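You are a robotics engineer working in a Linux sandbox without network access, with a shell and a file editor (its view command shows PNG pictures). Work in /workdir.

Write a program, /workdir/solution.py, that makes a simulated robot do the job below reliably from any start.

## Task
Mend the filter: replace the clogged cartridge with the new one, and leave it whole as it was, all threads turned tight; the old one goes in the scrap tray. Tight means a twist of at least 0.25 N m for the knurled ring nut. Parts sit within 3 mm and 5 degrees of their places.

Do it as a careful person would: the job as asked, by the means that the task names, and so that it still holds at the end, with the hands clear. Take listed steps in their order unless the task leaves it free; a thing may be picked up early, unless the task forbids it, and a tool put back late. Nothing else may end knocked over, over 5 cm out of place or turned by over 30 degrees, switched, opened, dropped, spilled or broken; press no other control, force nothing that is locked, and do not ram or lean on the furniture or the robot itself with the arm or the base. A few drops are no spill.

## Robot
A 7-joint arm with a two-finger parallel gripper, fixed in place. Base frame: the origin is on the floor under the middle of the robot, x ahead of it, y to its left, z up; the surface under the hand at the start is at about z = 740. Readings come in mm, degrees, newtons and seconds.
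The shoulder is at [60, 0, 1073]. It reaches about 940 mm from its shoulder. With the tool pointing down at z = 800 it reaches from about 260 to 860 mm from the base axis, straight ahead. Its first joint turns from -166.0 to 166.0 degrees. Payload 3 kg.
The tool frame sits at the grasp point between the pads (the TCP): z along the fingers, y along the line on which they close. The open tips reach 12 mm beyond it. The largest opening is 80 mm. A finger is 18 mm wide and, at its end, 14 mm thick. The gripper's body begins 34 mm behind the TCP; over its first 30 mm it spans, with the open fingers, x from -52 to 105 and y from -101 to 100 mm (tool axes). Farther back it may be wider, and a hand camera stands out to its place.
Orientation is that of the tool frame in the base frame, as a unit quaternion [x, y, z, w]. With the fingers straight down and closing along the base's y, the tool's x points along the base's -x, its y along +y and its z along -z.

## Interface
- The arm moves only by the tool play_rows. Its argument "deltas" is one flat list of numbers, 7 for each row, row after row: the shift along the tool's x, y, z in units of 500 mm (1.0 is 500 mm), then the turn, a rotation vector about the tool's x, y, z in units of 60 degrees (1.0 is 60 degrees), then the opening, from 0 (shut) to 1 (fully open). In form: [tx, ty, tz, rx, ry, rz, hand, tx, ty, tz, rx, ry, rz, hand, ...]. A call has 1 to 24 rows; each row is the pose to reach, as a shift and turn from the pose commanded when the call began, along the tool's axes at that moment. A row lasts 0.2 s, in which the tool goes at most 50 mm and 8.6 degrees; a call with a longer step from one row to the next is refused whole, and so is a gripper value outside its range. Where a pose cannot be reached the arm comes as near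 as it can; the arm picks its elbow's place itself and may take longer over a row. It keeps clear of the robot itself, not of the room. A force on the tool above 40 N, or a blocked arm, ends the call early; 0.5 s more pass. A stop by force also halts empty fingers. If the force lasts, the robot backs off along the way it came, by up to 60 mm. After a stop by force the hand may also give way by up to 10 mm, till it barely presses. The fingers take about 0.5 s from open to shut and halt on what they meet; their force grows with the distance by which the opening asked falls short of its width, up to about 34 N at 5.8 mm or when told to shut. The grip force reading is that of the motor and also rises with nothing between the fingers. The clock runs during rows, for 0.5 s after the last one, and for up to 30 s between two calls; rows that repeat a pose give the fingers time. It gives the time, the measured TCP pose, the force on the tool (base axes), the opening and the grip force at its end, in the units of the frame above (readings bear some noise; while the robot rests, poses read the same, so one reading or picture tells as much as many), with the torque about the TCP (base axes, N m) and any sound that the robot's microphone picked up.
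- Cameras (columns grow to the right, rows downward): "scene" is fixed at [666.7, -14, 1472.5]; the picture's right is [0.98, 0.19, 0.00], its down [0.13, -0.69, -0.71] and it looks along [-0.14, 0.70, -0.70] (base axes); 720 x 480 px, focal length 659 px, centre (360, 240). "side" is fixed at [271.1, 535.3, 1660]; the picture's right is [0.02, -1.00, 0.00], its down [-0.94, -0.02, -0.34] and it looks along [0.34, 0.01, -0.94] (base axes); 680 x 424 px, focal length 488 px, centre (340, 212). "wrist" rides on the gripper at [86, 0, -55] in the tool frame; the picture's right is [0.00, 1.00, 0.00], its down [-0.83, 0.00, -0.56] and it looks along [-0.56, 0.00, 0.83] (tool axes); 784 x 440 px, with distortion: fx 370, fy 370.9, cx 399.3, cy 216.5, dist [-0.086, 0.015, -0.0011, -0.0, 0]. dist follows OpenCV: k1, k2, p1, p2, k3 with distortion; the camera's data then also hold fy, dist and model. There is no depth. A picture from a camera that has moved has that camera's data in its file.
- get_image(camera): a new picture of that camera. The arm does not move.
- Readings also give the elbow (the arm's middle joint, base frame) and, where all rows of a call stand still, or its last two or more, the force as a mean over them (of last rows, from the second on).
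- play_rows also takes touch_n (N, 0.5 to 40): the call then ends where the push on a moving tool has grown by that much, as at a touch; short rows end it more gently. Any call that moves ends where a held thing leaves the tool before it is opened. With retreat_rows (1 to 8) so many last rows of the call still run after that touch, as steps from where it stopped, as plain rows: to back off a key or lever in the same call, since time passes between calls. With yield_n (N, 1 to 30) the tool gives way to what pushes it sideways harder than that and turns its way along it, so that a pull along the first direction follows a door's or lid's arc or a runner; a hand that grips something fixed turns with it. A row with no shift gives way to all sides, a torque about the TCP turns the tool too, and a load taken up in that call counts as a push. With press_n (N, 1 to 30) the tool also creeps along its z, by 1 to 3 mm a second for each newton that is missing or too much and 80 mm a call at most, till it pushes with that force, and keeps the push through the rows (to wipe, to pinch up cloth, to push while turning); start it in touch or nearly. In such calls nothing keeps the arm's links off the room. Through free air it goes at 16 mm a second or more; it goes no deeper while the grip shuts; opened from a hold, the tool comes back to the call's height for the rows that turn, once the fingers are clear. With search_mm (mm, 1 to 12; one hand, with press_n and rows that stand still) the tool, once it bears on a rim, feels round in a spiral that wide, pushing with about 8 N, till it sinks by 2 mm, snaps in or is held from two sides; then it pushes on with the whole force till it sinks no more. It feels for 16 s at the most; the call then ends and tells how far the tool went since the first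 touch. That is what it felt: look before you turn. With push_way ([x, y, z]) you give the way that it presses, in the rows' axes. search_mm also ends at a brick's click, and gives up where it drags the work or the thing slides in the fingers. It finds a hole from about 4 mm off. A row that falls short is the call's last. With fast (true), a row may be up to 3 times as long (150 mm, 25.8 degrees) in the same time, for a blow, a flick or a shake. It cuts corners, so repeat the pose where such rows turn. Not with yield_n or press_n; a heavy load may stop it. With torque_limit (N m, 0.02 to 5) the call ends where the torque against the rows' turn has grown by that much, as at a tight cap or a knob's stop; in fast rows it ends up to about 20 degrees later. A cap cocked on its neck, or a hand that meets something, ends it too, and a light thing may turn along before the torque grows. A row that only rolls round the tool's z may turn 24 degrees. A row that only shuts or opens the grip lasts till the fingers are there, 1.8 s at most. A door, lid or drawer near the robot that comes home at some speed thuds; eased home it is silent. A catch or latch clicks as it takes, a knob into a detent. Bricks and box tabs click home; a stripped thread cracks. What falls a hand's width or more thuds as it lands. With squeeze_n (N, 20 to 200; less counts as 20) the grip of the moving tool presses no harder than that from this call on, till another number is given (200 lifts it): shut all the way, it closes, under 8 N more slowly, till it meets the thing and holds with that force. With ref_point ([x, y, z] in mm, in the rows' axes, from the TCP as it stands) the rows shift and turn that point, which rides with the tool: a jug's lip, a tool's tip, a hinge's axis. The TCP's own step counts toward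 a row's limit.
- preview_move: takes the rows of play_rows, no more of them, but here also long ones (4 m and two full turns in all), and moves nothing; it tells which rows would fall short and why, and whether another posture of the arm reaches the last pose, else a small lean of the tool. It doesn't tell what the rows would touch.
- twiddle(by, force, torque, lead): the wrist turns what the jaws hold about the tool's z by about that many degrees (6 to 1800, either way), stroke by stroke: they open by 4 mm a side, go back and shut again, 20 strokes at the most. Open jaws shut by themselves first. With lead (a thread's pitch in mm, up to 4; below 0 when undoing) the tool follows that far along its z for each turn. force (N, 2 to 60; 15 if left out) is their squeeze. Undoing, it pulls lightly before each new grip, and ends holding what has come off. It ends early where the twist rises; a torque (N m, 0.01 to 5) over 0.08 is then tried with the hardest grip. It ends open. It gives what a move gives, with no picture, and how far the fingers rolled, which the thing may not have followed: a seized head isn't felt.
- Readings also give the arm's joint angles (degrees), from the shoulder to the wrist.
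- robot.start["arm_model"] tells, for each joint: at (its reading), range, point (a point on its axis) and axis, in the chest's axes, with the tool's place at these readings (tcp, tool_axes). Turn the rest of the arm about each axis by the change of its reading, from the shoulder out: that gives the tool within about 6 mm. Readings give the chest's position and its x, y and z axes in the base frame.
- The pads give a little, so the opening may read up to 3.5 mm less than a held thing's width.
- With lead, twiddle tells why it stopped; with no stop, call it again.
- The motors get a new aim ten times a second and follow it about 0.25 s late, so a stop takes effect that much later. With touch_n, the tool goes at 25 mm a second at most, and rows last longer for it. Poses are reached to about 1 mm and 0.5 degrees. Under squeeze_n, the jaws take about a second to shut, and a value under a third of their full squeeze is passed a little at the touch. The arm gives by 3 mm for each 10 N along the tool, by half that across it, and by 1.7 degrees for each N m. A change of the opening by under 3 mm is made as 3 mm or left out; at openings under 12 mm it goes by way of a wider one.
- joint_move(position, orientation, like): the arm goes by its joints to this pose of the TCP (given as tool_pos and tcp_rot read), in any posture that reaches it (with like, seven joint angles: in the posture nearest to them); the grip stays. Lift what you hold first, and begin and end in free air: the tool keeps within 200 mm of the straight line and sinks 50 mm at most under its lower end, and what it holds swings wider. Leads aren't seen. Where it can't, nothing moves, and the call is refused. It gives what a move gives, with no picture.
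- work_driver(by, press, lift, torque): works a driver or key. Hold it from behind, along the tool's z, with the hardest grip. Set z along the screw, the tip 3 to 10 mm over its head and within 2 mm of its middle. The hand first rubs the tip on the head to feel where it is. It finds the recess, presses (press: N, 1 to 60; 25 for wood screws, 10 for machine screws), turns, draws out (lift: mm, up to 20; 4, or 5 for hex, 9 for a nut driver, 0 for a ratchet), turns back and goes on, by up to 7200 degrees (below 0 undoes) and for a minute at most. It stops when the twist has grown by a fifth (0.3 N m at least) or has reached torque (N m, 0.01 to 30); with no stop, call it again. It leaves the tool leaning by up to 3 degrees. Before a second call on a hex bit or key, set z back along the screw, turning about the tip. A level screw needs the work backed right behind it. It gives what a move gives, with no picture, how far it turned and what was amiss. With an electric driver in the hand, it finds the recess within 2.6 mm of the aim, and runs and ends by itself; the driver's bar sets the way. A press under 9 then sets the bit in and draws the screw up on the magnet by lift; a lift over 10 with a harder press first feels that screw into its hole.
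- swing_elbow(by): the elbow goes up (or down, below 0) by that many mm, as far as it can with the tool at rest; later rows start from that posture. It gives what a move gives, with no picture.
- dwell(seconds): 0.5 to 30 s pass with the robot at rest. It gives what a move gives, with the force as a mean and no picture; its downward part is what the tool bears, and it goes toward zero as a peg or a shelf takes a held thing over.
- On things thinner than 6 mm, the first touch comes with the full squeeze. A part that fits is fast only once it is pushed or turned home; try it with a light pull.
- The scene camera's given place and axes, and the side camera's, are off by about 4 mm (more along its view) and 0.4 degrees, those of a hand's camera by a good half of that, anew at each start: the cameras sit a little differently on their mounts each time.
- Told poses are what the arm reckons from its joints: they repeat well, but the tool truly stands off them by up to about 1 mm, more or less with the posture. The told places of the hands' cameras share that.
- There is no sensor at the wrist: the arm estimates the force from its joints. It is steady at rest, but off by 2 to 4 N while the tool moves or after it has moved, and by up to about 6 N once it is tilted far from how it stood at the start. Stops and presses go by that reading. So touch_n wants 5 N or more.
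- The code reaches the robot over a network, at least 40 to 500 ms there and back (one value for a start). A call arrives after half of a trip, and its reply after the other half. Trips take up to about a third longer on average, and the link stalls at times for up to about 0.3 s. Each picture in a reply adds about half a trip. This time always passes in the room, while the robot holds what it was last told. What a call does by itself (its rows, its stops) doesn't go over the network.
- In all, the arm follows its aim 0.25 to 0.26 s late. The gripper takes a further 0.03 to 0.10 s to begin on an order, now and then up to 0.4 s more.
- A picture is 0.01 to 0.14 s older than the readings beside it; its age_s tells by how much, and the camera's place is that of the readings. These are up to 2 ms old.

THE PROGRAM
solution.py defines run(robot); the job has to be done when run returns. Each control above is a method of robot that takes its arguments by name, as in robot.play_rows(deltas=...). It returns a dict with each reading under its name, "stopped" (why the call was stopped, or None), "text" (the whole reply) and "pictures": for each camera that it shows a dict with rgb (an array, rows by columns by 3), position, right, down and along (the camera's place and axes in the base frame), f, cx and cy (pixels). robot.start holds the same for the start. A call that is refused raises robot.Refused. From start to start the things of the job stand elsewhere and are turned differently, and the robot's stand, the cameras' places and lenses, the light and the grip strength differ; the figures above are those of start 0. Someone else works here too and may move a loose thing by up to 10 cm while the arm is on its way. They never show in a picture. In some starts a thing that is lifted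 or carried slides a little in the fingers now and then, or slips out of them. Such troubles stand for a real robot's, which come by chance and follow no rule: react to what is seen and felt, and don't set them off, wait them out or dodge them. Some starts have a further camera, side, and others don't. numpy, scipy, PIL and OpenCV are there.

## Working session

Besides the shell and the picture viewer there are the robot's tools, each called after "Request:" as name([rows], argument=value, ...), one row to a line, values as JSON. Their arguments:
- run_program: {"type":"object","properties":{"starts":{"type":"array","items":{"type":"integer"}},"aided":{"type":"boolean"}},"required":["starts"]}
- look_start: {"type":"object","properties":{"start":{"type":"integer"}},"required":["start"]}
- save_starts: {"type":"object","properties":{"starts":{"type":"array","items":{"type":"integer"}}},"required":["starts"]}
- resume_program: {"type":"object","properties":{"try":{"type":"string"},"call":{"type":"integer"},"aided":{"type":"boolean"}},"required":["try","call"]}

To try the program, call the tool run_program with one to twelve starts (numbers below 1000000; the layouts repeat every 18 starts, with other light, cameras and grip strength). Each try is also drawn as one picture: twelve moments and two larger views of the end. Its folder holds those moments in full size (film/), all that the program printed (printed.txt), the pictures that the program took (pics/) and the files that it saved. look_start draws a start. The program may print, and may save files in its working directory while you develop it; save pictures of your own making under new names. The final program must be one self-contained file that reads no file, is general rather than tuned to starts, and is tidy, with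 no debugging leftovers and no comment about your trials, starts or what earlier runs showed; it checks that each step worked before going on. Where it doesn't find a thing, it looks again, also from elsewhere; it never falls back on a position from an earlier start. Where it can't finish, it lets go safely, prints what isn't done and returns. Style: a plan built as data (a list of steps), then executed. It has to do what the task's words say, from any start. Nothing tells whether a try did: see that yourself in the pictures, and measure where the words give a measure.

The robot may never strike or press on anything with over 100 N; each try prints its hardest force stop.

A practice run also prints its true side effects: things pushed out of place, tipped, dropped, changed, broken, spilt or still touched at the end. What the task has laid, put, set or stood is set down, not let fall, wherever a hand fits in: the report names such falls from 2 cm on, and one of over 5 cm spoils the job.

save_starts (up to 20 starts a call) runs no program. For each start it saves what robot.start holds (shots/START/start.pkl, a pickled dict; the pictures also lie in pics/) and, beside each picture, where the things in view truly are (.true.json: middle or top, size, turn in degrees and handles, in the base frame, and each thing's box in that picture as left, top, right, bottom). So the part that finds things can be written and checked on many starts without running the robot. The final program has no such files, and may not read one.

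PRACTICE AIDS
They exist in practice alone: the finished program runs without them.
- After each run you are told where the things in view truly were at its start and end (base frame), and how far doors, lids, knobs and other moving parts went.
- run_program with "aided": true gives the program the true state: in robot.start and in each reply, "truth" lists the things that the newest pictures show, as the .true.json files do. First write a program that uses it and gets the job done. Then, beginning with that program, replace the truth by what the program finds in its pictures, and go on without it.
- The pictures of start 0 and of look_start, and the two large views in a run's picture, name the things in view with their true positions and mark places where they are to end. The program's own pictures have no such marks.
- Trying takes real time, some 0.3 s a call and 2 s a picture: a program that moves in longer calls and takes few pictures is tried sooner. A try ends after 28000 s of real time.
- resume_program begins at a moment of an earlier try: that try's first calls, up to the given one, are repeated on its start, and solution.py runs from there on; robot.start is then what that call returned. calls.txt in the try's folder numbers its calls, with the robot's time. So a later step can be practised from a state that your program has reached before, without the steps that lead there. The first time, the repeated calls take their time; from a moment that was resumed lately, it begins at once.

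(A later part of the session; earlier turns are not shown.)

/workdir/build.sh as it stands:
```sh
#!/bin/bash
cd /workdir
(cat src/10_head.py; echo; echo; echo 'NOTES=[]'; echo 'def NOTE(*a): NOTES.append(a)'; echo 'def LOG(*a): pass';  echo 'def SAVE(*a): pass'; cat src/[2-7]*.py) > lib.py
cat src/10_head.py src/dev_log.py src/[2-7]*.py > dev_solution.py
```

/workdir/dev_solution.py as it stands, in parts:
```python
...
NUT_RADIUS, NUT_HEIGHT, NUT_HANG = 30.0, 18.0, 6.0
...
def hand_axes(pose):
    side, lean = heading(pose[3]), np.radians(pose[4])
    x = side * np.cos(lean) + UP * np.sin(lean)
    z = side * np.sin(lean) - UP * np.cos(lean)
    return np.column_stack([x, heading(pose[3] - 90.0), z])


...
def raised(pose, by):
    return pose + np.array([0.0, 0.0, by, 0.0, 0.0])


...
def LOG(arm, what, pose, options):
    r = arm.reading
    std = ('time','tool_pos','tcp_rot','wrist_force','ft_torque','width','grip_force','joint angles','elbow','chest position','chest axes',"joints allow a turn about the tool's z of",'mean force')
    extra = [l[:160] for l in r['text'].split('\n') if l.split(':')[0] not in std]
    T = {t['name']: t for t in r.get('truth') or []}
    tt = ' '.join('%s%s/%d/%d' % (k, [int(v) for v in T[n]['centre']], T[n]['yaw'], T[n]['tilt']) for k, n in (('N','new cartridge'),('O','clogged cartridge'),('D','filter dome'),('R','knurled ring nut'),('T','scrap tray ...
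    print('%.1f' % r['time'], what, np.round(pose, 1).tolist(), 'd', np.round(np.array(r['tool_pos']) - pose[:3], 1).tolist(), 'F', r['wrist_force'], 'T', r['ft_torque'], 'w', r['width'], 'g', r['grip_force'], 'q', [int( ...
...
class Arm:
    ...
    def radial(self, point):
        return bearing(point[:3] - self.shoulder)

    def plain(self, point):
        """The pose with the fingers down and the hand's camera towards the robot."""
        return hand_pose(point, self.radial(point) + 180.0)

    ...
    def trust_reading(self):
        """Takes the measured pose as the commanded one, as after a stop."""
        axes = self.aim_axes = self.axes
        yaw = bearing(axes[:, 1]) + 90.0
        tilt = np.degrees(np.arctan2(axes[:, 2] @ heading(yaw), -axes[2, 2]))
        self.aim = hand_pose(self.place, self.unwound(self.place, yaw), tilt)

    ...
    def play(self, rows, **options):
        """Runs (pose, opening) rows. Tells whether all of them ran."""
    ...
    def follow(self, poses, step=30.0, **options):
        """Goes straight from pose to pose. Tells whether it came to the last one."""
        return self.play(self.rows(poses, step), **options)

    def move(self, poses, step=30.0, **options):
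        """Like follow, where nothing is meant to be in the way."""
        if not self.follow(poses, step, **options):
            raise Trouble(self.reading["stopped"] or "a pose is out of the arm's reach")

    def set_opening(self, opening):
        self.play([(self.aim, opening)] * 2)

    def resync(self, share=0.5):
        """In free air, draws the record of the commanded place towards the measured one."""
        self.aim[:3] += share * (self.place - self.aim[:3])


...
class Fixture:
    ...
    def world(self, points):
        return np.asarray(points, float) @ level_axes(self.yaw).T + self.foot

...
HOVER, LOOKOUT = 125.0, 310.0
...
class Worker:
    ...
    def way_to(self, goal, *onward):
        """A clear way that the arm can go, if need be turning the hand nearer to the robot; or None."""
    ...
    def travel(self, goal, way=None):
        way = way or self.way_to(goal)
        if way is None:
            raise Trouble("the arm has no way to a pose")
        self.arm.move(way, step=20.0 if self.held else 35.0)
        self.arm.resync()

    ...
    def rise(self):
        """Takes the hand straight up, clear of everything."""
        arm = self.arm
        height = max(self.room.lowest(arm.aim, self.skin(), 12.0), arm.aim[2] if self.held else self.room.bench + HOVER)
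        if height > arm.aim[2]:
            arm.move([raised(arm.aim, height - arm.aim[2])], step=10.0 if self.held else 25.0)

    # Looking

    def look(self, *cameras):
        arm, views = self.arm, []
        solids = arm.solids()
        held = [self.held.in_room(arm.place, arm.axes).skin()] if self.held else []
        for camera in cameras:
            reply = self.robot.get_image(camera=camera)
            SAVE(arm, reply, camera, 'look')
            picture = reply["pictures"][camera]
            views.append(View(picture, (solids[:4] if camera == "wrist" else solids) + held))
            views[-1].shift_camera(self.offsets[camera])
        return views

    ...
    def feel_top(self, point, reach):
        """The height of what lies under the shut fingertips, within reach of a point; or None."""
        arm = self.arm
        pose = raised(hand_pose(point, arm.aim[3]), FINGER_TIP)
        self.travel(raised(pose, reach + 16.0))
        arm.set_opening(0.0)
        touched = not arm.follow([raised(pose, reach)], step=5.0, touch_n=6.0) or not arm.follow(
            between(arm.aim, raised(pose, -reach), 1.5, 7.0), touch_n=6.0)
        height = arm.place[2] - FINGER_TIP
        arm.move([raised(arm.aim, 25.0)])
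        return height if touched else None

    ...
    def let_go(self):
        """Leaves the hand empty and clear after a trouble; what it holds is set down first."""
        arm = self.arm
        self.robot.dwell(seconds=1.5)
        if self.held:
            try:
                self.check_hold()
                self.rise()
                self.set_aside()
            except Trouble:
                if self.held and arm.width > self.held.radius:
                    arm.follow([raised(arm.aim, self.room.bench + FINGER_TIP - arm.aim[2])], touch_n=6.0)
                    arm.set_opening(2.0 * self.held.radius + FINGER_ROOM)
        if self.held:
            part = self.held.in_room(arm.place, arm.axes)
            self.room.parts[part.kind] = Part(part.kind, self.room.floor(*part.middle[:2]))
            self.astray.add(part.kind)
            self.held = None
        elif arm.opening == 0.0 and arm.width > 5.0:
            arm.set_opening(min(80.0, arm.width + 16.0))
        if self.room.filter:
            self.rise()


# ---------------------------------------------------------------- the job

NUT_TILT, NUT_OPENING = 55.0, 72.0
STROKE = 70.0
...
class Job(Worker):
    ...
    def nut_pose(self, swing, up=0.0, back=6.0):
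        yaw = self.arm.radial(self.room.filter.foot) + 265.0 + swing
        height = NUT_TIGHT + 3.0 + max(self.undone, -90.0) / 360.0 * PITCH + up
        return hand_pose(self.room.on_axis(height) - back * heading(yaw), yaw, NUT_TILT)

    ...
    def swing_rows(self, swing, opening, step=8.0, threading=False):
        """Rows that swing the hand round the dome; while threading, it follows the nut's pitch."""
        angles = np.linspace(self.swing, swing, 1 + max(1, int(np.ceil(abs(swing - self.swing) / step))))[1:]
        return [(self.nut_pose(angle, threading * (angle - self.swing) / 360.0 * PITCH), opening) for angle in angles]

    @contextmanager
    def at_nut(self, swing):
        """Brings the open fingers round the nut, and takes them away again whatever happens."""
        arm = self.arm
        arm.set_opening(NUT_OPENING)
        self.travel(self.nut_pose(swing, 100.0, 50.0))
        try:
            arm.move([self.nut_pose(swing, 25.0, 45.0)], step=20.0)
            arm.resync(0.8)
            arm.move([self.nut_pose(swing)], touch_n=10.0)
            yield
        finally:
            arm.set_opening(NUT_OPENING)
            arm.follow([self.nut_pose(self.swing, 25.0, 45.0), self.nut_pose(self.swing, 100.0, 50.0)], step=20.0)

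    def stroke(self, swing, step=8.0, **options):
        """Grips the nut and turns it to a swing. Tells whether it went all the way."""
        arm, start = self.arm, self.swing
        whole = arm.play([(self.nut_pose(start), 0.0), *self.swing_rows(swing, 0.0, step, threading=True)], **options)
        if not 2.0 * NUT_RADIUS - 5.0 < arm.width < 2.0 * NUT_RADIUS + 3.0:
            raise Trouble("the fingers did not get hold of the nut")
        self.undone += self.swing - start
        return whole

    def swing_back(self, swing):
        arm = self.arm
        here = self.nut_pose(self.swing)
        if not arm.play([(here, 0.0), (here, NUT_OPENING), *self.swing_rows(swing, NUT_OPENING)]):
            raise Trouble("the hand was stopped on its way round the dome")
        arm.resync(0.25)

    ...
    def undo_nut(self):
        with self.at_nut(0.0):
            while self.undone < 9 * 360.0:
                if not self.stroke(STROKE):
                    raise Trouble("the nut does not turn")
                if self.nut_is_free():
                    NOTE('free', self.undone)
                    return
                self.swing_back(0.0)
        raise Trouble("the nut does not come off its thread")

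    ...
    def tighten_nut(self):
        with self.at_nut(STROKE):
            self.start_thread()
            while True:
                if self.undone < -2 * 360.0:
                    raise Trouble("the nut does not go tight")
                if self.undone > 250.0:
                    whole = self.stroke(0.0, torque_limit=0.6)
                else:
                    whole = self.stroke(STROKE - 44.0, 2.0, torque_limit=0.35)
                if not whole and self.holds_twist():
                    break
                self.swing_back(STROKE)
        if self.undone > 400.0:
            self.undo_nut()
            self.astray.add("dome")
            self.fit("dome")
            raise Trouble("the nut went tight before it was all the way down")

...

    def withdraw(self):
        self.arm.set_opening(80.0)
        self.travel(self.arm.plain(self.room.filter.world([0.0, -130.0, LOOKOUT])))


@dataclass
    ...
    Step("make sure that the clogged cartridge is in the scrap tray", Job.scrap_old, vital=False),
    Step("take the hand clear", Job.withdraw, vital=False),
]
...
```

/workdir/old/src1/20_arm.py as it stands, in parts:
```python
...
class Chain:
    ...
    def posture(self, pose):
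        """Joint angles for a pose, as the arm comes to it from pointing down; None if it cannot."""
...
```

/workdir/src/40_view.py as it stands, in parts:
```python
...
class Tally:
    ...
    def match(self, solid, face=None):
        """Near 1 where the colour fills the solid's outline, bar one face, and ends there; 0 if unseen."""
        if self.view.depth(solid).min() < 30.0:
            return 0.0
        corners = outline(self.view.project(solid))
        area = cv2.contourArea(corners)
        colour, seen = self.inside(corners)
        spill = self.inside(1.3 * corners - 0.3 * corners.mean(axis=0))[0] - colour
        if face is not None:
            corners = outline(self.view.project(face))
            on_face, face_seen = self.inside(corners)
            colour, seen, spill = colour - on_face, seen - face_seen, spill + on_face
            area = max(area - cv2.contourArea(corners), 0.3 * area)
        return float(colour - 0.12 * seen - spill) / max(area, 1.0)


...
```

```bash
cd /workdir && wc -l src/* && grep '^#' runs/014_start4/log.txt | grep -v picture | cut -c1-190 | head -90
```

```text
   99 src/10_head.py
  131 src/20_arm.py
  148 src/30_room.py
  149 src/40_view.py
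  134 src/50_find.py
  380 src/60_hand.py
  340 src/70_job.py
   21 src/dev_log.py
 1402 total
# step find the filter
# filter [638.6 -52.5 740. ] 268.5 0.3188502680880897
# tray 3.99 [660.3 140.  740. ]
# leaflet 2.55 [ 779.1 -137.1  740. ]
# finder new 6 | 0.04 [641.3 -51.  817.5] 0 | 2.78 [ 653.5 -177.   767.5] 0 | 2.03 [ 643.2 -178.2  755. ] 1
# step measure the filter
# refined [636.6 -50.  743. ] 270.0
# felt [639.88 -50.45 740.  ]
# felt [640.   -50.54 740.  ]
# offsets {'wrist': array([1.  , 1.25, 4.  ]), 'scene': array([ 1.25, -2.  ,  1.25]), 'side': array([ 2.5,  6.5, -1. ])}
# step find the new cartridge and the scrap tray
# tray 2.07 [657.7 140.9 740. ]
# leaflet 1.18 [ 779.7 -134.9  740. ]
# finder new 3 | 0.02 [639.7 -47.  817.5] 0 | 1.39 [ 654.3 -175.5  767.5] 0 | 0.90 [ 648.8 -183.3  755. ] 55
# step make room for the hand beside the filter
# step undo the ring nut
# free 2030.0
# step set the dome and its nut aside
# take dome [640.  -50.5 843.  175.    0. ]
# aside [ 5.102e+02 -5.060e+01  7.928e+02  1.736e+02  7.000e-01]
# put dome dz -0.2
# finder dome 2 | -0.10 [644.9 -53.5 827. ] 0 | 1.05 [510.1 -50.8 777. ] 0 | 0.41 [506.6 -54.1 765.5] -130
# tray 1.26 [658.7 140.9 740. ]
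# leaflet 1.46 [ 777.7 -135.8  740. ]
# finder new 4 | -0.01 [642.5 -50.8 817.5] 0 | 2.15 [ 655.1 -174.8  767.5] 0 | 1.37 [ 649.3 -176.8  755. ] -1
# step put the clogged cartridge in the scrap tray
# tray 1.2 [658.5 141.1 740. ]
# take old [640.  -50.5 830.  175.    0. ]
# tray 1.18 [659.1 140.6 740. ]
# put old dz -0.1
# finder old 2 | -0.00 [642.  -47.5 817.5] 0 | 1.47 [660.6 141.4 771.5] 0 | 0.95 [672.6 136.4 759. ] -11
# tray 1.76 [656.4 141.1 740. ]
# leaflet 1.28 [ 777.6 -135.2  740. ]
# finder new 4 | 0.11 [640.  -48.4 817.5] 0 | 1.11 [ 653.7 -177.1  767.5] 0 | 0.66 [ 651.3 -174.3  755. ] -5
# finder dome 4 | -0.18 [634.5 -50.4 827. ] 0 | 0.56 [510.7 -51.9 777. ] 0 | 0.34 [519.2 -41.4 765.5] 50
# step fit the new cartridge
# finder new 2 | 0.03 [642.  -46.8 817.5] 0 | 1.49 [ 654.5 -174.5  767.5] 0 | 0.60 [ 654. -176.  755.] 133
# tray 1.54 [657.  140.1 740. ]
# leaflet 820.53 [823.6   7.6 740. ]
# finder dome 4 | -0.31 [636.5 -43.4 827. ] 0 | 0.84 [511.1 -51.  777. ] 0 | 0.41 [521.9 -40.2 765.5] 50
# off [-0.16  0.24 35.7 ]
# off [ 0.04  0.34 30.1 ]
# lowered new dz 0.1
# top new 0.0
# step put the dome and its nut back
# finder dome 2 | -0.13 [641.6 -53.3 827. ] 0 | 1.06 [509.9 -50.8 777. ] 0 | 0.41 [506.1 -53.8 765.5] -131
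# tray 1.13 [657.  141.1 740. ]
# leaflet 1.49 [ 777.9 -135.2  740. ]
# off [-0.2  -0.11 32.8 ]
# off [-0.1  -0.11 27.1 ]
# off [-0.2  -0.21 21.5 ]
# off [ 0.6   0.59 16.2 ]
# lowered dome dz 0.3
# top dome 0.3
# step turn the ring nut tight
# trouble a pose is out of the arm's reach
# step turn the ring nut tight
# trouble a pose is out of the arm's reach
# step turn the ring nut tight
# trouble a pose is out of the arm's reach
# step turn the ring nut tight
# trouble a pose is out of the arm's reach
# step turn the ring nut tight
# trouble a pose is out of the arm's reach
```

```bash
cd /workdir && awk '/^# step turn the ring/{f=1} f' runs/014_start4/log.txt | head -24 | sed -E 's/ [NODT]\[[^]]*\]\/-?[0-9]+\/[0-9]+//g' | cut -c1-420
```

```text
# step turn the ring nut tight
508.7 play [639.9, -50.2, 901.3, 173.7, 0.0] d [0.0, -0.3, -0.7] F [0.2, -0.5, 1.0] T [0.16, 0.07, 0.12] w 72.0 g 0.0 q [43, 29, -50, 118, 31, 46, -19]  R[640, -50, 804]/142/0 ['stops so far: 2, the hardest at 40 N']
514.7 play [598.5, -26.6, 901.3, 323.5, 52.7] d [-0.1, -0.2, -0.2] F [-0.2, -0.6, 1.4] T [0.16, 0.27, 0.14] w 72.0 g 0.0 q [78, 68, -85, 142, -55, -28, -56]  R[640, -50, 804]/142/0 ['stops so far: 2, the hardest at 40 N']
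516.0 play [596.7, -25.6, 907.3, 330.0, 55.0] d [0.1, 0.1, -0.5] F [0.2, -0.3, -0.6] T [0.1, 0.27, 0.08] w 72.0 g 0.1 q [78, 63, -79, 149, -27, -32, -88]  R[640, -50, 804]/142/0 ['stops so far: 2, the hardest at 40 N']
517.3 play [601.0, -28.1, 832.3, 330.0, 55.0] d [-3.0, -0.4, 30.2] F [-0.5, 0.7, 0.8] T [0.07, 0.18, 0.14] w 72.0 g 0.0 q [71, 60, -65, 148, -5, -33, -105]  R[640, -50, 804]/142/0 ['out of reach, approached as far as the arm can: row 3 (row 3: joint 6 at its end (1 is at the shoulder); short by 11.0 mm and 1.0 degrees)', 'stops so far: 2, the hardest at 40 N']
518.4 play [598.0, -28.5, 862.5, 329.4, 54.9] d [0.0, 0.3, 0.1] F [-0.5, 0.7, 0.9] T [0.07, 0.16, 0.17] w 72.0 g 0.1 q [71, 60, -65, 148, -5, -33, -105]  R[640, -50, 804]/142/0 ['stops so far: 2, the hardest at 40 N']
519.4 play [597.0, -25.1, 907.3, 329.4, 55.0] d [1.4, -2.7, -55.1] F [-1.3, 0.2, 1.7] T [-0.08, 0.28, 0.11] w 72.0 g 0.1 q [71, 62, -64, 147, -4, -32, -105]  R[640, -50, 804]/142/0 ['out of reach, approached as far as the arm can: row 1 (row 1: joint 6 at its end (1 is at the shoulder); short by 5.0 mm and 0.0 degrees)', 'stops so far: 2, the hardest at 40 N']
# trouble a pose is out of the arm's reach
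522.4 play [598.4, -27.8, 865.0, 328.9, 54.9] d [-0.7, 0.2, -0.1] F [-0.8, -0.8, 0.8] T [0.0, 0.08, 0.07] w 72.0 g 0.0 q [72, 60, -66, 148, -5, -32, -106]  R[640, -50, 804]/142/0 ['stops so far: 2, the hardest at 40 N']
# step turn the ring nut tight
523.5 play [598.4, -27.8, 865.0, 328.9, 54.9] d [-0.5, 0.2, -0.2] F [-0.8, -0.8, 0.8] T [0.01, 0.07, 0.09] w 72.0 g 0.1 q [72, 60, -66, 148, -5, -32, -106]  R[640, -50, 804]/142/0 ['stops so far: 2, the hardest at 40 N']
525.3 play [596.7, -25.6, 907.3, 330.0, 55.0] d [-0.3, -0.0, -0.3] F [-1.0, -1.3, -0.7] T [0.08, 0.09, 0.09] w 72.0 g 0.1 q [75, 52, -71, 151, -6, -29, -112]  R[640, -50, 804]/142/0 ['stops so far: 2, the hardest at 40 N']
526.5 play [601.0, -28.1, 832.3, 330.0, 55.0] d [-2.0, 1.5, 37.2] F [-1.8, 0.4, 3.0] T [0.03, 0.18, 0.26] w 72.0 g 0.0 q [71, 58, -65, 148, -4, -32, -108]  R[640, -50, 804]/142/0 ['out of reach, approached as far as the arm can: row 3 (row 3: joint 6 at its end (1 is at the shoulder); short by 18.0 mm and 0.0 degrees)', 'stops so far: 2, the hardest at 40 N']
527.6 play [599.0, -26.6, 869.5, 330.0, 55.0] d [0.0, 0.1, 0.1] F [-1.7, 0.4, 3.0] T [0.03, 0.19, 0.26] w 72.0 g 0.1 q [71, 58, -65, 148, -4, -32, -108]  R[640, -50, 804]/142/0 ['stops so far: 2, the hardest at 40 N']
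528.6 play [596.7, -25.6, 907.3, 330.0, 55.0] d [0.8, -2.3, -44.8] F [-1.7, -0.1, 1.5] T [0.09, 0.25, 0.27] w 72.0 g 0.1 q [71, 60, -65, 148, -5, -33, -106]  R[640, -50, 804]/142/0 ['out of reach, approached as far as the arm can: row 1 (row 1: joint 6 at its end (1 is at the shoulder); short by 11.0 mm and 1.0 degrees)', 'stops so far: 2, the hardest at 40 N']
# trouble a pose is out of the arm's reach
531.7 play [597.5, -27.9, 865.0, 329.5, 55.0] d [0.1, 0.1, -0.2] F [-2.2, -0.4, 0.1] T [-0.06, 0.2, 0.21] w 72.0 g 0.0 q [71, 60, -66, 148, -5, -33, -106]  R[640, -50, 804]/142/0 ['stops so far: 2, the hardest at 40 N']
# step turn the ring nut tight
532.8 play [597.5, -27.9, 865.0, 329.5, 55.0] d [0.2, 0.0, -0.4] F [-2.1, -0.5, 0.0] T [-0.05, 0.18, 0.22] w 72.0 g 0.0 q [71, 60, -66, 148, -5, -33, -106]  R[640, -50, 804]/142/0 ['stops so far: 2, the hardest at 40 N']
534.5 play [596.7, -25.6, 907.3, 330.0, 55.0] d [0.0, 0.1, -0.7] F [-0.9, -1.5, -0.4] T [0.15, 0.05, 0.24] w 72.0 g 0.1 q [75, 51, -70, 151, -4, -29, -114]  R[640, -50, 804]/142/0 ['stops so far: 2, the hardest at 40 N']
535.8 play [601.0, -28.1, 832.3, 330.0, 55.0] d [-2.3, 1.1, 28.5] F [-1.3, 0.1, 1.7] T [0.17, 0.29, 0.1] w 72.0 g 0.2 q [71, 60, -64, 148, -3, -32, -108]  R[640, -50, 804]/142/0 ['out of reach, approached as far as the arm can: row 3 (row 3: joint 6 at its end (1 is at the shoulder); short by 10.0 mm and 0.0 degrees)', 'stops so far: 2, the hardest at 40 N']
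536.9 play [598.7, -27.0, 860.8, 329.5, 54.8] d [0.0, -0.2, 1.1] F [-0.7, 0.3, 1.7] T [0.17, 0.29, 0.01] w 72.0 g 0.2 q [71, 59, -64, 148, -3, -32, -108]  R[640, -50, 804]/142/0 ['stops so far: 2, the hardest at 40 N']
537.9 play [596.9, -25.2, 907.3, 329.5, 55.0] d [1.8, -2.2, -46.5] F [-1.2, 0.6, 2.8] T [0.18, 0.37, 0.03] w 72.0 g 0.0 q [71, 60, -64, 148, -3, -33, -108]  R[640, -50, 804]/142/0 ['out of reach, approached as far as the arm can: row 1 (row 1: joint 6 at its end (1 is at the shoulder); short by 14.0 mm and 0.0 degrees)', 'stops so far: 2, the hardest at 40 N']
# trouble a pose is out of the arm's reach
```

```bash
cd /workdir && cat > lg.sh <<'E'
#!/bin/bash
# lg.sh run from to keys
awk -v a=$2 -v b=$3 '{ if ($1!="#") t=$1+0; if (t>=a && t<=b) print }' runs/$1/log.txt | grep -v "^# picture" | python3 -c "
import sys,re
keys='$4'
for l in sys.stdin:
    l=re.sub(r' ([NODRT])\[[^\]]*\]/-?\d+/\d+',lambda m:m[0] if m[1] in keys else '',l.rstrip())
    l=re.sub(r' T \[[^\]]*\]','',l) if 'q' not in keys else l
    l=re.sub(r' q \[[^\]]*\]','',l) if 'j' not in keys else l
    l=re.sub(r\"'stops so far[^']*'\",'',l).replace('[]','').replace(' play','')
    l=l.replace(', ',',').replace('stopped in row','stop').replace(': the force on the tool changed by as much as was asked; the commanded pose now lies on the row\'s line,as far along as the tool got',' touch')
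    if 'f' not in keys and re.match('# (tray|leaflet|finder)',l): continue
    print(l[:260])
"
E
grep -n "stops so far" runs/014_start4/log.txt | awk '{print $1}' | head -1; grep -n "stops so far: 2" runs/014_start4/log.txt | awk '{print $1}' | head -1; grep -v '^#' runs/014_start4/log.txt | sed -E 's/^([0-9.]+) play (\[[^]]*\]).* q (\[[^]]*\]).*/\1 \2 \3/; s/, /,/g' | awk 'NR<30 && NR%3==0 || NR>=30 && NR%7==0'
```

```text
35:37.0
46:55.8
9.3 [518.6,-49.4,1050.0,173.9,0.0] [-10,-13,4,136,1,56,0]
20.6 [636.6,-50.0,909.0,219.8,0.0] [-16,18,12,120,-5,41,-40]
27.4 [636.6,-50.0,865.0,219.8,0.0] [-16,21,11,121,-7,37,-40]
32.6 [636.9,-49.9,892.8,265.1,0.0] [-23,20,18,121,-9,39,-83]
37.0 [636.6,-50.0,843.0,265.1,0.0] [-21,26,16,120,-12,34,-81]
43.8 [636.6,-50.0,843.0,175.1,0.0] [-4,25,0,121,0,32,0]
50.2 [639.9,-50.4,893.0,265.0,0.0] [-19,20,14,120,-7,39,-84]
54.7 [639.9,-50.4,843.0,265.0,0.0] [-18,26,12,120,-9,33,-83]
60.2 [639.9,-50.4,843.0,175.0,-0.0] [-1,25,-3,120,2,33,-1]
80.0 [641.0,-44.6,796.0,260.0,55.0] [13,43,-4,102,-52,69,-35]
94.0 [634.8,-47.5,796.8,330.0,55.0] [13,31,-14,125,-138,31,-11]
109.9 [634.8,-47.5,801.6,330.0,55.0] [17,31,-18,125,-139,30,-9]
125.7 [634.8,-47.5,798.3,330.0,55.0] [22,32,-23,125,-139,28,-6]
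139.9 [641.0,-44.6,798.7,260.0,55.0] [24,44,-17,103,-43,64,-40]
153.7 [634.8,-47.5,799.5,330.0,55.0] [31,35,-32,124,-140,24,0]
169.5 [634.8,-47.5,804.3,330.0,55.0] [39,39,-39,122,-143,21,6]
185.3 [634.8,-47.5,801.1,330.0,55.0] [46,44,-46,121,-146,17,15]
200.0 [641.0,-44.6,801.4,260.0,55.0] [42,50,-37,105,-26,57,-49]
214.7 [634.8,-47.5,802.2,330.0,55.0] [22,32,-22,125,-139,28,-7]
230.2 [634.8,-47.5,807.0,330.0,55.0] [27,33,-28,124,-139,25,-4]
245.5 [634.8,-47.5,803.8,330.0,55.0] [34,36,-34,123,-141,23,0]
259.5 [641.0,-44.6,804.2,260.0,55.0] [36,47,-30,104,-33,59,-45]
273.4 [634.8,-47.5,804.9,330.0,55.0] [45,42,-45,121,-145,17,13]
290.3 [634.8,-47.5,809.7,330.0,55.0] [21,31,-22,125,-138,27,-9]
305.7 [634.8,-47.5,806.5,330.0,55.0] [26,32,-27,125,-139,26,-6]
319.7 [641.0,-44.6,806.9,260.0,55.0] [30,45,-23,104,-39,63,-42]
335.4 [640.0,-50.5,913.0,175.0,0.0] [33,23,-39,118,19,45,-12]
349.4 [510.2,-50.6,812.8,173.6,0.7] [33,19,-35,144,27,23,-19]
369.7 [640.0,-50.5,900.0,175.0,0.0] [34,24,-40,119,23,43,-15]
382.3 [658.3,141.1,834.0,178.3,0.0] [43,36,-31,111,27,40,-2]
402.9 [659.2,141.2,865.0,238.3,0.0] [33,29,-21,112,15,40,-55]
425.2 [654.5,-174.5,780.0,253.7,0.0] [1,40,-18,109,21,34,-103]
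438.1 [640.2,-50.7,859.9,163.7,-0.1] [35,30,-40,119,31,40,-9]
453.0 [640.0,-50.5,847.0,163.8,0.0] [34,31,-39,118,30,40,-8]
469.5 [509.9,-50.8,838.0,263.6,0.0] [30,13,-33,145,19,24,-103]
482.6 [509.9,-50.8,815.0,173.6,0.0] [46,23,-46,143,40,25,-29]
497.5 [639.4,-50.5,843.2,173.7,0.0] [39,36,-45,118,39,41,-24]
508.7 [639.9,-50.2,901.3,173.7,0.0] [43,29,-50,118,31,46,-19]
523.5 [598.4,-27.8,865.0,328.9,54.9] [72,60,-66,148,-5,-32,-106]
534.5 [596.7,-25.6,907.3,330.0,55.0] [75,51,-70,151,-4,-29,-114]
545.2 [601.0,-28.1,832.3,330.0,55.0] [71,60,-64,148,-3,-33,-107]
555.6 [598.1,-27.5,866.1,329.8,55.1] [71,59,-65,148,-3,-33,-108]
```

```bash
cd /workdir && sed -n '33,36p;44,47p' runs/014_start4/log.txt | sed -E 's/ [NODRT]\[[^]]*\]\/-?[0-9]+\/[0-9]+//g' | cut -c1-330; echo; ./lg.sh 014_start4 76 104 j
```

```text
33.5 play [636.6, -50.0, 888.0, 265.1, 0.0] d [-0.2, 0.0, -0.4] F [1.2, -0.2, 1.4] T [0.22, 0.2, 0.2] w 65.7 g 0.1 q [-23, 20, 18, 121, -9, 39, -83]  
36.0 play [636.6, -50.0, 843.0, 265.1, 0.0] d [0.0, 0.1, 0.1] F [0.0, 1.1, 2.2] T [-0.04, 0.21, 0.08] w 65.7 g 0.2 q [-21, 26, 16, 121, -12, 34, -81] {'touch_n': 8.0} 
37.0 play [636.6, -50.0, 843.0, 265.1, 0.0] d [3.3, -0.2, -0.2] F [1.5, 1.2, 2.4] T [-0.15, 0.65, 0.06] w 41.9 g 31.7 q [-21, 26, 16, 120, -12, 34, -81]  ['stops so far: 1, the hardest at 40 N', 'stopped in row 1: the force on the tool passed its limit at 40 N (the readings are from after the stop); the commanded pose is now the
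38.7 play [639.9, -50.2, 842.8, 264.8, -0.2] d [0.0, -0.1, 0.0] F [-0.7, 1.5, 1.3] T [-0.01, 0.08, 0.13] w 65.8 g 0.1 q [-21, 26, 16, 120, -12, 34, -81]  ['stops so far: 1, the hardest at 40 N']
52.2 play [639.9, -50.4, 888.0, 265.0, 0.0] d [-0.4, 0.2, 0.4] F [-0.8, -0.3, 1.6] T [0.31, -0.03, 0.17] w 65.7 g 0.0 q [-18, 20, 14, 120, -7, 39, -84]  ['stops so far: 1, the hardest at 40 N']
54.7 play [639.9, -50.4, 843.0, 265.0, 0.0] d [-0.2, -0.1, 0.5] F [-0.1, 0.6, 1.6] T [0.04, 0.09, 0.16] w 65.7 g 0.0 q [-18, 26, 12, 120, -9, 33, -83] {'touch_n': 8.0} ['stops so far: 1, the hardest at 40 N']
55.8 play [639.9, -50.4, 843.0, 265.0, 0.0] d [0.1, -0.1, 0.1] F [0.0, 0.4, 0.9] T [0.03, -0.05, 0.17] w 41.9 g 31.8 q [-17, 26, 12, 120, -9, 33, -83]  ['stops so far: 2, the hardest at 40 N', 'stopped in row 1: the force on the tool passed its limit at 40 N (the readings are from after the stop); the commanded pose is now the m
56.9 play [640.0, -50.5, 843.1, 265.1, -0.1] d [0.0, 0.0, 0.1] F [0.0, 0.4, 1.1] T [0.05, 0.06, 0.16] w 65.8 g 0.0 q [-17, 26, 12, 120, -9, 33, -83]  ['stops so far: 2, the hardest at 40 N']

76.0 [648.7,-1.3,896.0,260.0,55.0] d [0.2,-0.1,0.3] F [0.4,-0.2,2.0] w 71.8 g 0.1 q [15,34,-2,101,-48,78,-40]  
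77.5 [647.8,-6.2,821.0,260.0,55.0] d [0.6,-0.5,0.9] F [0.6,-0.9,3.2] w 71.8 g 0.1 q [15,42,-2,99,-49,74,-36]  
80.0 [641.0,-44.6,796.0,260.0,55.0] d [-0.0,0.2,-1.0] F [1.1,0.7,2.6] w 71.8 g 0.0 q [13,43,-4,102,-52,69,-35] {'touch_n': 10.0} 
83.2 [634.8,-47.5,796.4,330.0,55.0] d [-0.1,0.2,-0.8] F [-0.1,0.0,1.2] w 58.8 g 32.0 q [11,31,-12,126,-138,32,-12]  
84.5 [634.8,-47.5,800.4,330.0,55.0] d [-0.1,0.2,-4.7] F [-1.0,1.8,-13.4] w 58.8 g 32.1 q [11,31,-12,125,-138,32,-12]  
85.6 [634.8,-47.5,796.4,330.0,55.0] d [-0.1,0.2,-0.7] F [-3.7,1.7,0.7] w 58.8 g 32.1 q [11,31,-12,125,-138,32,-12]  
88.7 [641.0,-44.6,796.4,260.0,55.0] d [-0.7,0.6,-1.1] F [0.1,0.2,2.4] w 71.8 g 0.0 q [14,43,-5,102,-51,68,-35]  
91.6 [634.8,-47.5,796.8,330.0,55.0] d [0.1,-0.3,-1.0] F [-0.6,0.7,0.3] w 58.8 g 31.8 q [13,31,-14,125,-138,31,-11]  
92.9 [634.8,-47.5,800.8,330.0,55.0] d [0.1,-0.2,-5.0] F [-1.6,1.6,-14.1] w 58.8 g 32.5 q [13,31,-14,125,-138,31,-11]  
94.0 [634.8,-47.5,796.8,330.0,55.0] d [0.1,-0.2,-0.9] F [-4.3,1.8,-2.7] w 58.8 g 31.8 q [13,31,-14,125,-138,31,-11]  
97.1 [641.0,-44.6,796.8,260.0,55.0] d [0.4,-0.4,-0.1] F [-0.2,-0.2,2.0] w 71.8 g 0.1 q [15,43,-7,102,-50,68,-36]  
100.2 [634.8,-47.5,797.2,330.0,55.0] d [0.7,-0.2,-0.1] F [3.1,-3.0,0.9] w 59.4 g 32.3 q [14,31,-15,125,-138,30,-10]  
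101.5 [634.8,-47.5,801.2,330.0,55.0] d [0.7,-0.2,-4.1] F [1.4,-0.6,-12.1] w 59.4 g 32.2 q [14,31,-15,125,-138,30,-10]  
102.6 [634.8,-47.5,797.2,330.0,55.0] d [0.7,-0.2,-0.1] F [-2.7,0.0,0.9] w 59.4 g 32.6 q [14,31,-15,125,-138,30,-11]  
```

```bash
cd /workdir && cat > ed.py <<'E'
def sub(f, *pairs):
    s = open('/workdir/src/' + f).read()
    for a, b in zip(pairs[::2], pairs[1::2]):
        assert s.count(a) == 1, (s.count(a), a)
        s = s.replace(a, b)
    open('/workdir/src/' + f, 'w').write(s)
E
python3 - <<'E'
from ed import sub
sub('20_arm.py','''    def resync(self''','''    def shutting(self, pose, width):
        """Rows that shut the fingers on something that wide without striking it."""
        return [(pose, opening) for opening in (width + 9.0, width + 5.5, width + 2.0, width - 1.5, 0.0) if opening < self.opening]

    def raise_elbow(self):
        """Brings the elbow back over the line from shoulder to hand, if it has sunk to one side."""
        if abs(self.reading["joint angles"][2]) > 20.0:
            self.reading = self.robot.swing_elbow(by=200.0)
            LOG(self, 'elbow', self.aim, {})
            if self.reading["stopped"]:
                self.trust_reading()

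    def take_plain_posture(self, point):
        pose = self.plain(point)
        self.reading = self.robot.joint_move(
            position=pose[:3].tolist(), like=[self.radial(point), 0.0, 0.0, 125.0, 0.0, 50.0, 0.0],
            orientation=Rotation.from_matrix(hand_axes(pose)).as_quat().tolist())
        LOG(self, 'joint', pose, {})
        self.trust_reading()

    def resync(self''')
sub('40_view.py','''        area = cv2.contourArea(corners)
''','''        area = cv2.contourArea(corners)
        if area < max(30.0, 0.005 * cv2.arcLength(corners, True) ** 2):
            return 0.0
''',"return float(colour - 0.12 * seen - spill) / max(area, 1.0)","return float(colour - 0.12 * seen - spill) / area")
sub('60_hand.py','''        arm.set_opening(0.0)
        if not -4.0''','''        arm.play(arm.shutting(arm.aim, 2.0 * part.radius))
        if not -4.0''',
'''step=10.0 if self.held else 25.0)
''','''step=10.0 if self.held else 25.0)
        if not self.held:
            arm.raise_elbow()

    def step_back(self):
        """Takes the empty hand to a high place in front of the filter, in the plain posture."""
        arm, point = self.arm, self.room.filter.world([0.0, -130.0, LOOKOUT])
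        way = self.way_to(arm.plain(point))
        if way:
            self.travel(way[-1], way)
            arm.raise_elbow()
        else:
            arm.follow([raised(arm.aim, point[2] - arm.aim[2])])
            arm.take_plain_posture(point)
''','''        if self.room.filter:
            self.rise()
''','''        if self.room.filter:
            with suppress(Trouble):
                self.rise()
            self.step_back()
''')
sub('70_job.py','''    def at_nut(self, swing):''','''    def at_nut(self):''',
'''        self.travel(self.nut_pose(swing, 100.0, 50.0))
        try:
            arm.move([self.nut_pose(swing, 25.0, 45.0)], step=20.0)
            arm.resync(0.8)
            arm.move([self.nut_pose(swing)], touch_n=10.0)
            yield
        finally:
            arm.set_opening(NUT_OPENING)
            arm.follow([self.nut_pose(self.swing, 25.0, 45.0), self.nut_pose(self.swing, 100.0, 50.0)], step=20.0)
''','''        arm.raise_elbow()
        self.travel(self.nut_pose(0.0, 100.0, 50.0))
        try:
            arm.move([self.nut_pose(0.0, 25.0, 45.0)], step=20.0)
            arm.resync(0.8)
            arm.move([self.nut_pose(0.0)], touch_n=10.0)
            yield
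            self.swing_back(0.0)
        finally:
            arm.set_opening(NUT_OPENING)
            arm.follow([self.nut_pose(self.swing, 25.0, 45.0), self.nut_pose(self.swing, 100.0, 50.0)], step=20.0)
        arm.raise_elbow()
''','''        whole = arm.play([(self.nut_pose(start), 0.0), *self.swing_rows(swing, 0.0, step, threading=True)], **options)
''','''        rows = arm.shutting(self.nut_pose(start), 2.0 * NUT_RADIUS)[-4:] + self.swing_rows(swing, 0.0, step, threading=True)
        whole = arm.play(rows, **options)
''','''[(here, 0.0), (here, NUT_OPENING)''','''[(here, arm.opening), (here, NUT_OPENING)''',
"with self.at_nut(0.0):","with self.at_nut():",'''with self.at_nut(STROKE):
''','''with self.at_nut():
            self.swing_back(STROKE)
''',"self.stroke(STROKE - 44.0, 2.0","self.stroke(STROKE - 39.0, 2.0",
'''    def withdraw(self):
        self.arm.set_opening(80.0)
        self.travel(self.arm.plain(self.room.filter.world([0.0, -130.0, LOOKOUT])))

''','',"Job.withdraw","Job.step_back")
E
sed -i 's/^\n\n\n@dataclass/@dataclass/' src/70_job.py; ./build.sh && cp dev_solution.py solution.py
```

```text
(no output)
```

Request:
run_program(starts=[4,6,12,2], aided=true)

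```text
start 4: the program ran to its end; ended at 793 s after 387 calls; force stops 0; side effects: none; picture: runs/015_start4/film.png
truly, at the start (base frame, mm): new cartridge middle [654.0, -174.0, 767.0], turned -79.0 degrees; filter dome middle [640.0, -50.0, 827.0], turned -90.0 degrees; knurled ring nut middle [640.0, -50.0, 793.0], turned -90.0 degrees; clogged cartridge middle [640.0, -50.0, 817.0], turned -90.0 degrees; oilf scrap top [655.0, 141.0, 744.0], turned -74.0 degrees; scrap tray middle [655.0, 141.0, 754.0], turned -74.0 degrees
truly, at the end (base frame, mm): new cartridge middle [640.0, -50.0, 817.0], turned -79.0 degrees; filter dome middle [640.0, -50.0, 827.0], turned -91.0 degrees; knurled ring nut middle [640.0, -50.0, 793.0], turned -39.0 degrees; clogged cartridge middle [658.0, 140.0, 771.0], turned -87.0 degrees; oilf scrap top [655.0, 141.0, 744.0], turned -74.0 degrees; scrap tray middle [655.0, 141.0, 754.0], turned -74.0 degrees; leaflet middle [876.0, -147.0, 873.0], turned -98.0 degrees
TWIST 0.21 [ 0.05  0.05  0.1   0.06 -0.11 -0.07  0.05  0.05  0.04  0.07  0.16  0.14] 85
TWIST 0.34 [0.75] 46

start 6: the program ran to its end; ended at 174 s after 102 calls; force stops 0; side effects: none; picture: runs/015_start6/film.png
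truly, at the start (base frame, mm): new cartridge middle [564.0, -715.0, 767.0], turned 64.0 degrees; filter dome middle [523.0, -594.0, 827.0], turned -135.0 degrees; knurled ring nut middle [523.0, -594.0, 793.0], turned -135.0 degrees; clogged cartridge middle [523.0, -594.0, 817.0], turned -135.0 degrees; oilf scrap top [571.0, -369.0, 744.0], turned -94.0 degrees; scrap tray middle [571.0, -369.0, 754.0], turned -94.0 degrees
truly, at the end (base frame, mm): new cartridge middle [564.0, -715.0, 767.0], turned 64.0 degrees; filter dome middle [523.0, -594.0, 827.0], turned -135.0 degrees; knurled ring nut middle [523.0, -594.0, 793.0], turned -135.0 degrees; clogged cartridge middle [523.0, -594.0, 817.0], turned -135.0 degrees; oilf scrap top [571.0, -369.0, 744.0], turned -94.0 degrees; scrap tray middle [571.0, -369.0, 754.0], turned -94.0 degrees
Trouble while trying to undo the ring nut: a pose is out of the arm's reach
Trouble while trying to undo the ring nut: a pose is out of the arm's reach
Trouble while trying to undo the ring nut: a pose is out of the arm's reach
Trouble while trying to undo the ring nut: a pose is out of the arm's reach
Trouble while trying to undo the ring nut: a pose is out of the arm's reach
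Not done: undo the ring nut; set the dome and its nut aside; put the clogged cartridge in the scrap tray; fit the new cartridge; put the dome and its nut back; turn the ring nut tight; make sure that the clogged cartridge is in the scrap tray; take the hand clear (a pose is out of the arm's reach).

start 12: the program ran to its end; ended at 948 s after 405 calls; force stops 0; side effects: none; picture: runs/015_start12/film.png
truly, at the start (base frame, mm): new cartridge middle [683.0, 608.0, 767.0], turned -142.0 degrees; filter dome middle [559.0, 488.0, 827.0], turned -45.0 degrees; knurled ring nut middle [559.0, 488.0, 793.0], turned -45.0 degrees; clogged cartridge middle [559.0, 488.0, 817.0], turned -45.0 degrees; oilf scrap top [454.0, 628.0, 744.0], turned -40.0 degrees
truly, at the end (base frame, mm): new cartridge middle [559.0, 488.0, 817.0], turned -160.0 degrees; filter dome middle [559.0, 488.0, 827.0], turned -42.0 degrees; knurled ring nut middle [559.0, 488.0, 793.0], turned -3.0 degrees; clogged cartridge middle [456.0, 633.0, 771.0], turned -46.0 degrees; oilf scrap top [454.0, 628.0, 744.0], turned -40.0 degrees; scrap tray middle [454.0, 628.0, 754.0], turned -40.0 degrees
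TWIST 0.33 [0.2  0.4  0.53] 40

start 2: the program ran to its end; ended at 869 s after 406 calls; force stops 0; side effects: none; picture: runs/015_start2/film.png
truly, at the start (base frame, mm): new cartridge middle [775.0, -321.0, 767.0], turned 144.0 degrees; filter dome middle [640.0, -150.0, 827.0], turned -90.0 degrees; knurled ring nut middle [640.0, -150.0, 793.0], turned -90.0 degrees; clogged cartridge middle [640.0, -150.0, 817.0], turned -90.0 degrees; oilf scrap top [579.0, 111.0, 744.0], turned -63.0 degrees
truly, at the end (base frame, mm): new cartridge middle [640.0, -149.0, 817.0], turned 153.0 degrees; filter dome middle [640.0, -150.0, 827.0], turned -93.0 degrees; knurled ring nut middle [640.0, -150.0, 793.0], turned -52.0 degrees; clogged cartridge middle [581.0, 112.0, 771.0], turned -79.0 degrees; oilf scrap top [579.0, 111.0, 744.0], turned -63.0 degrees; scrap tray middle [579.0, 111.0, 754.0], turned -63.0 degrees
Trouble while trying to fit the new cartridge: the new cartridge met something on its way down
TWIST -0.23 [0.66] 40
```

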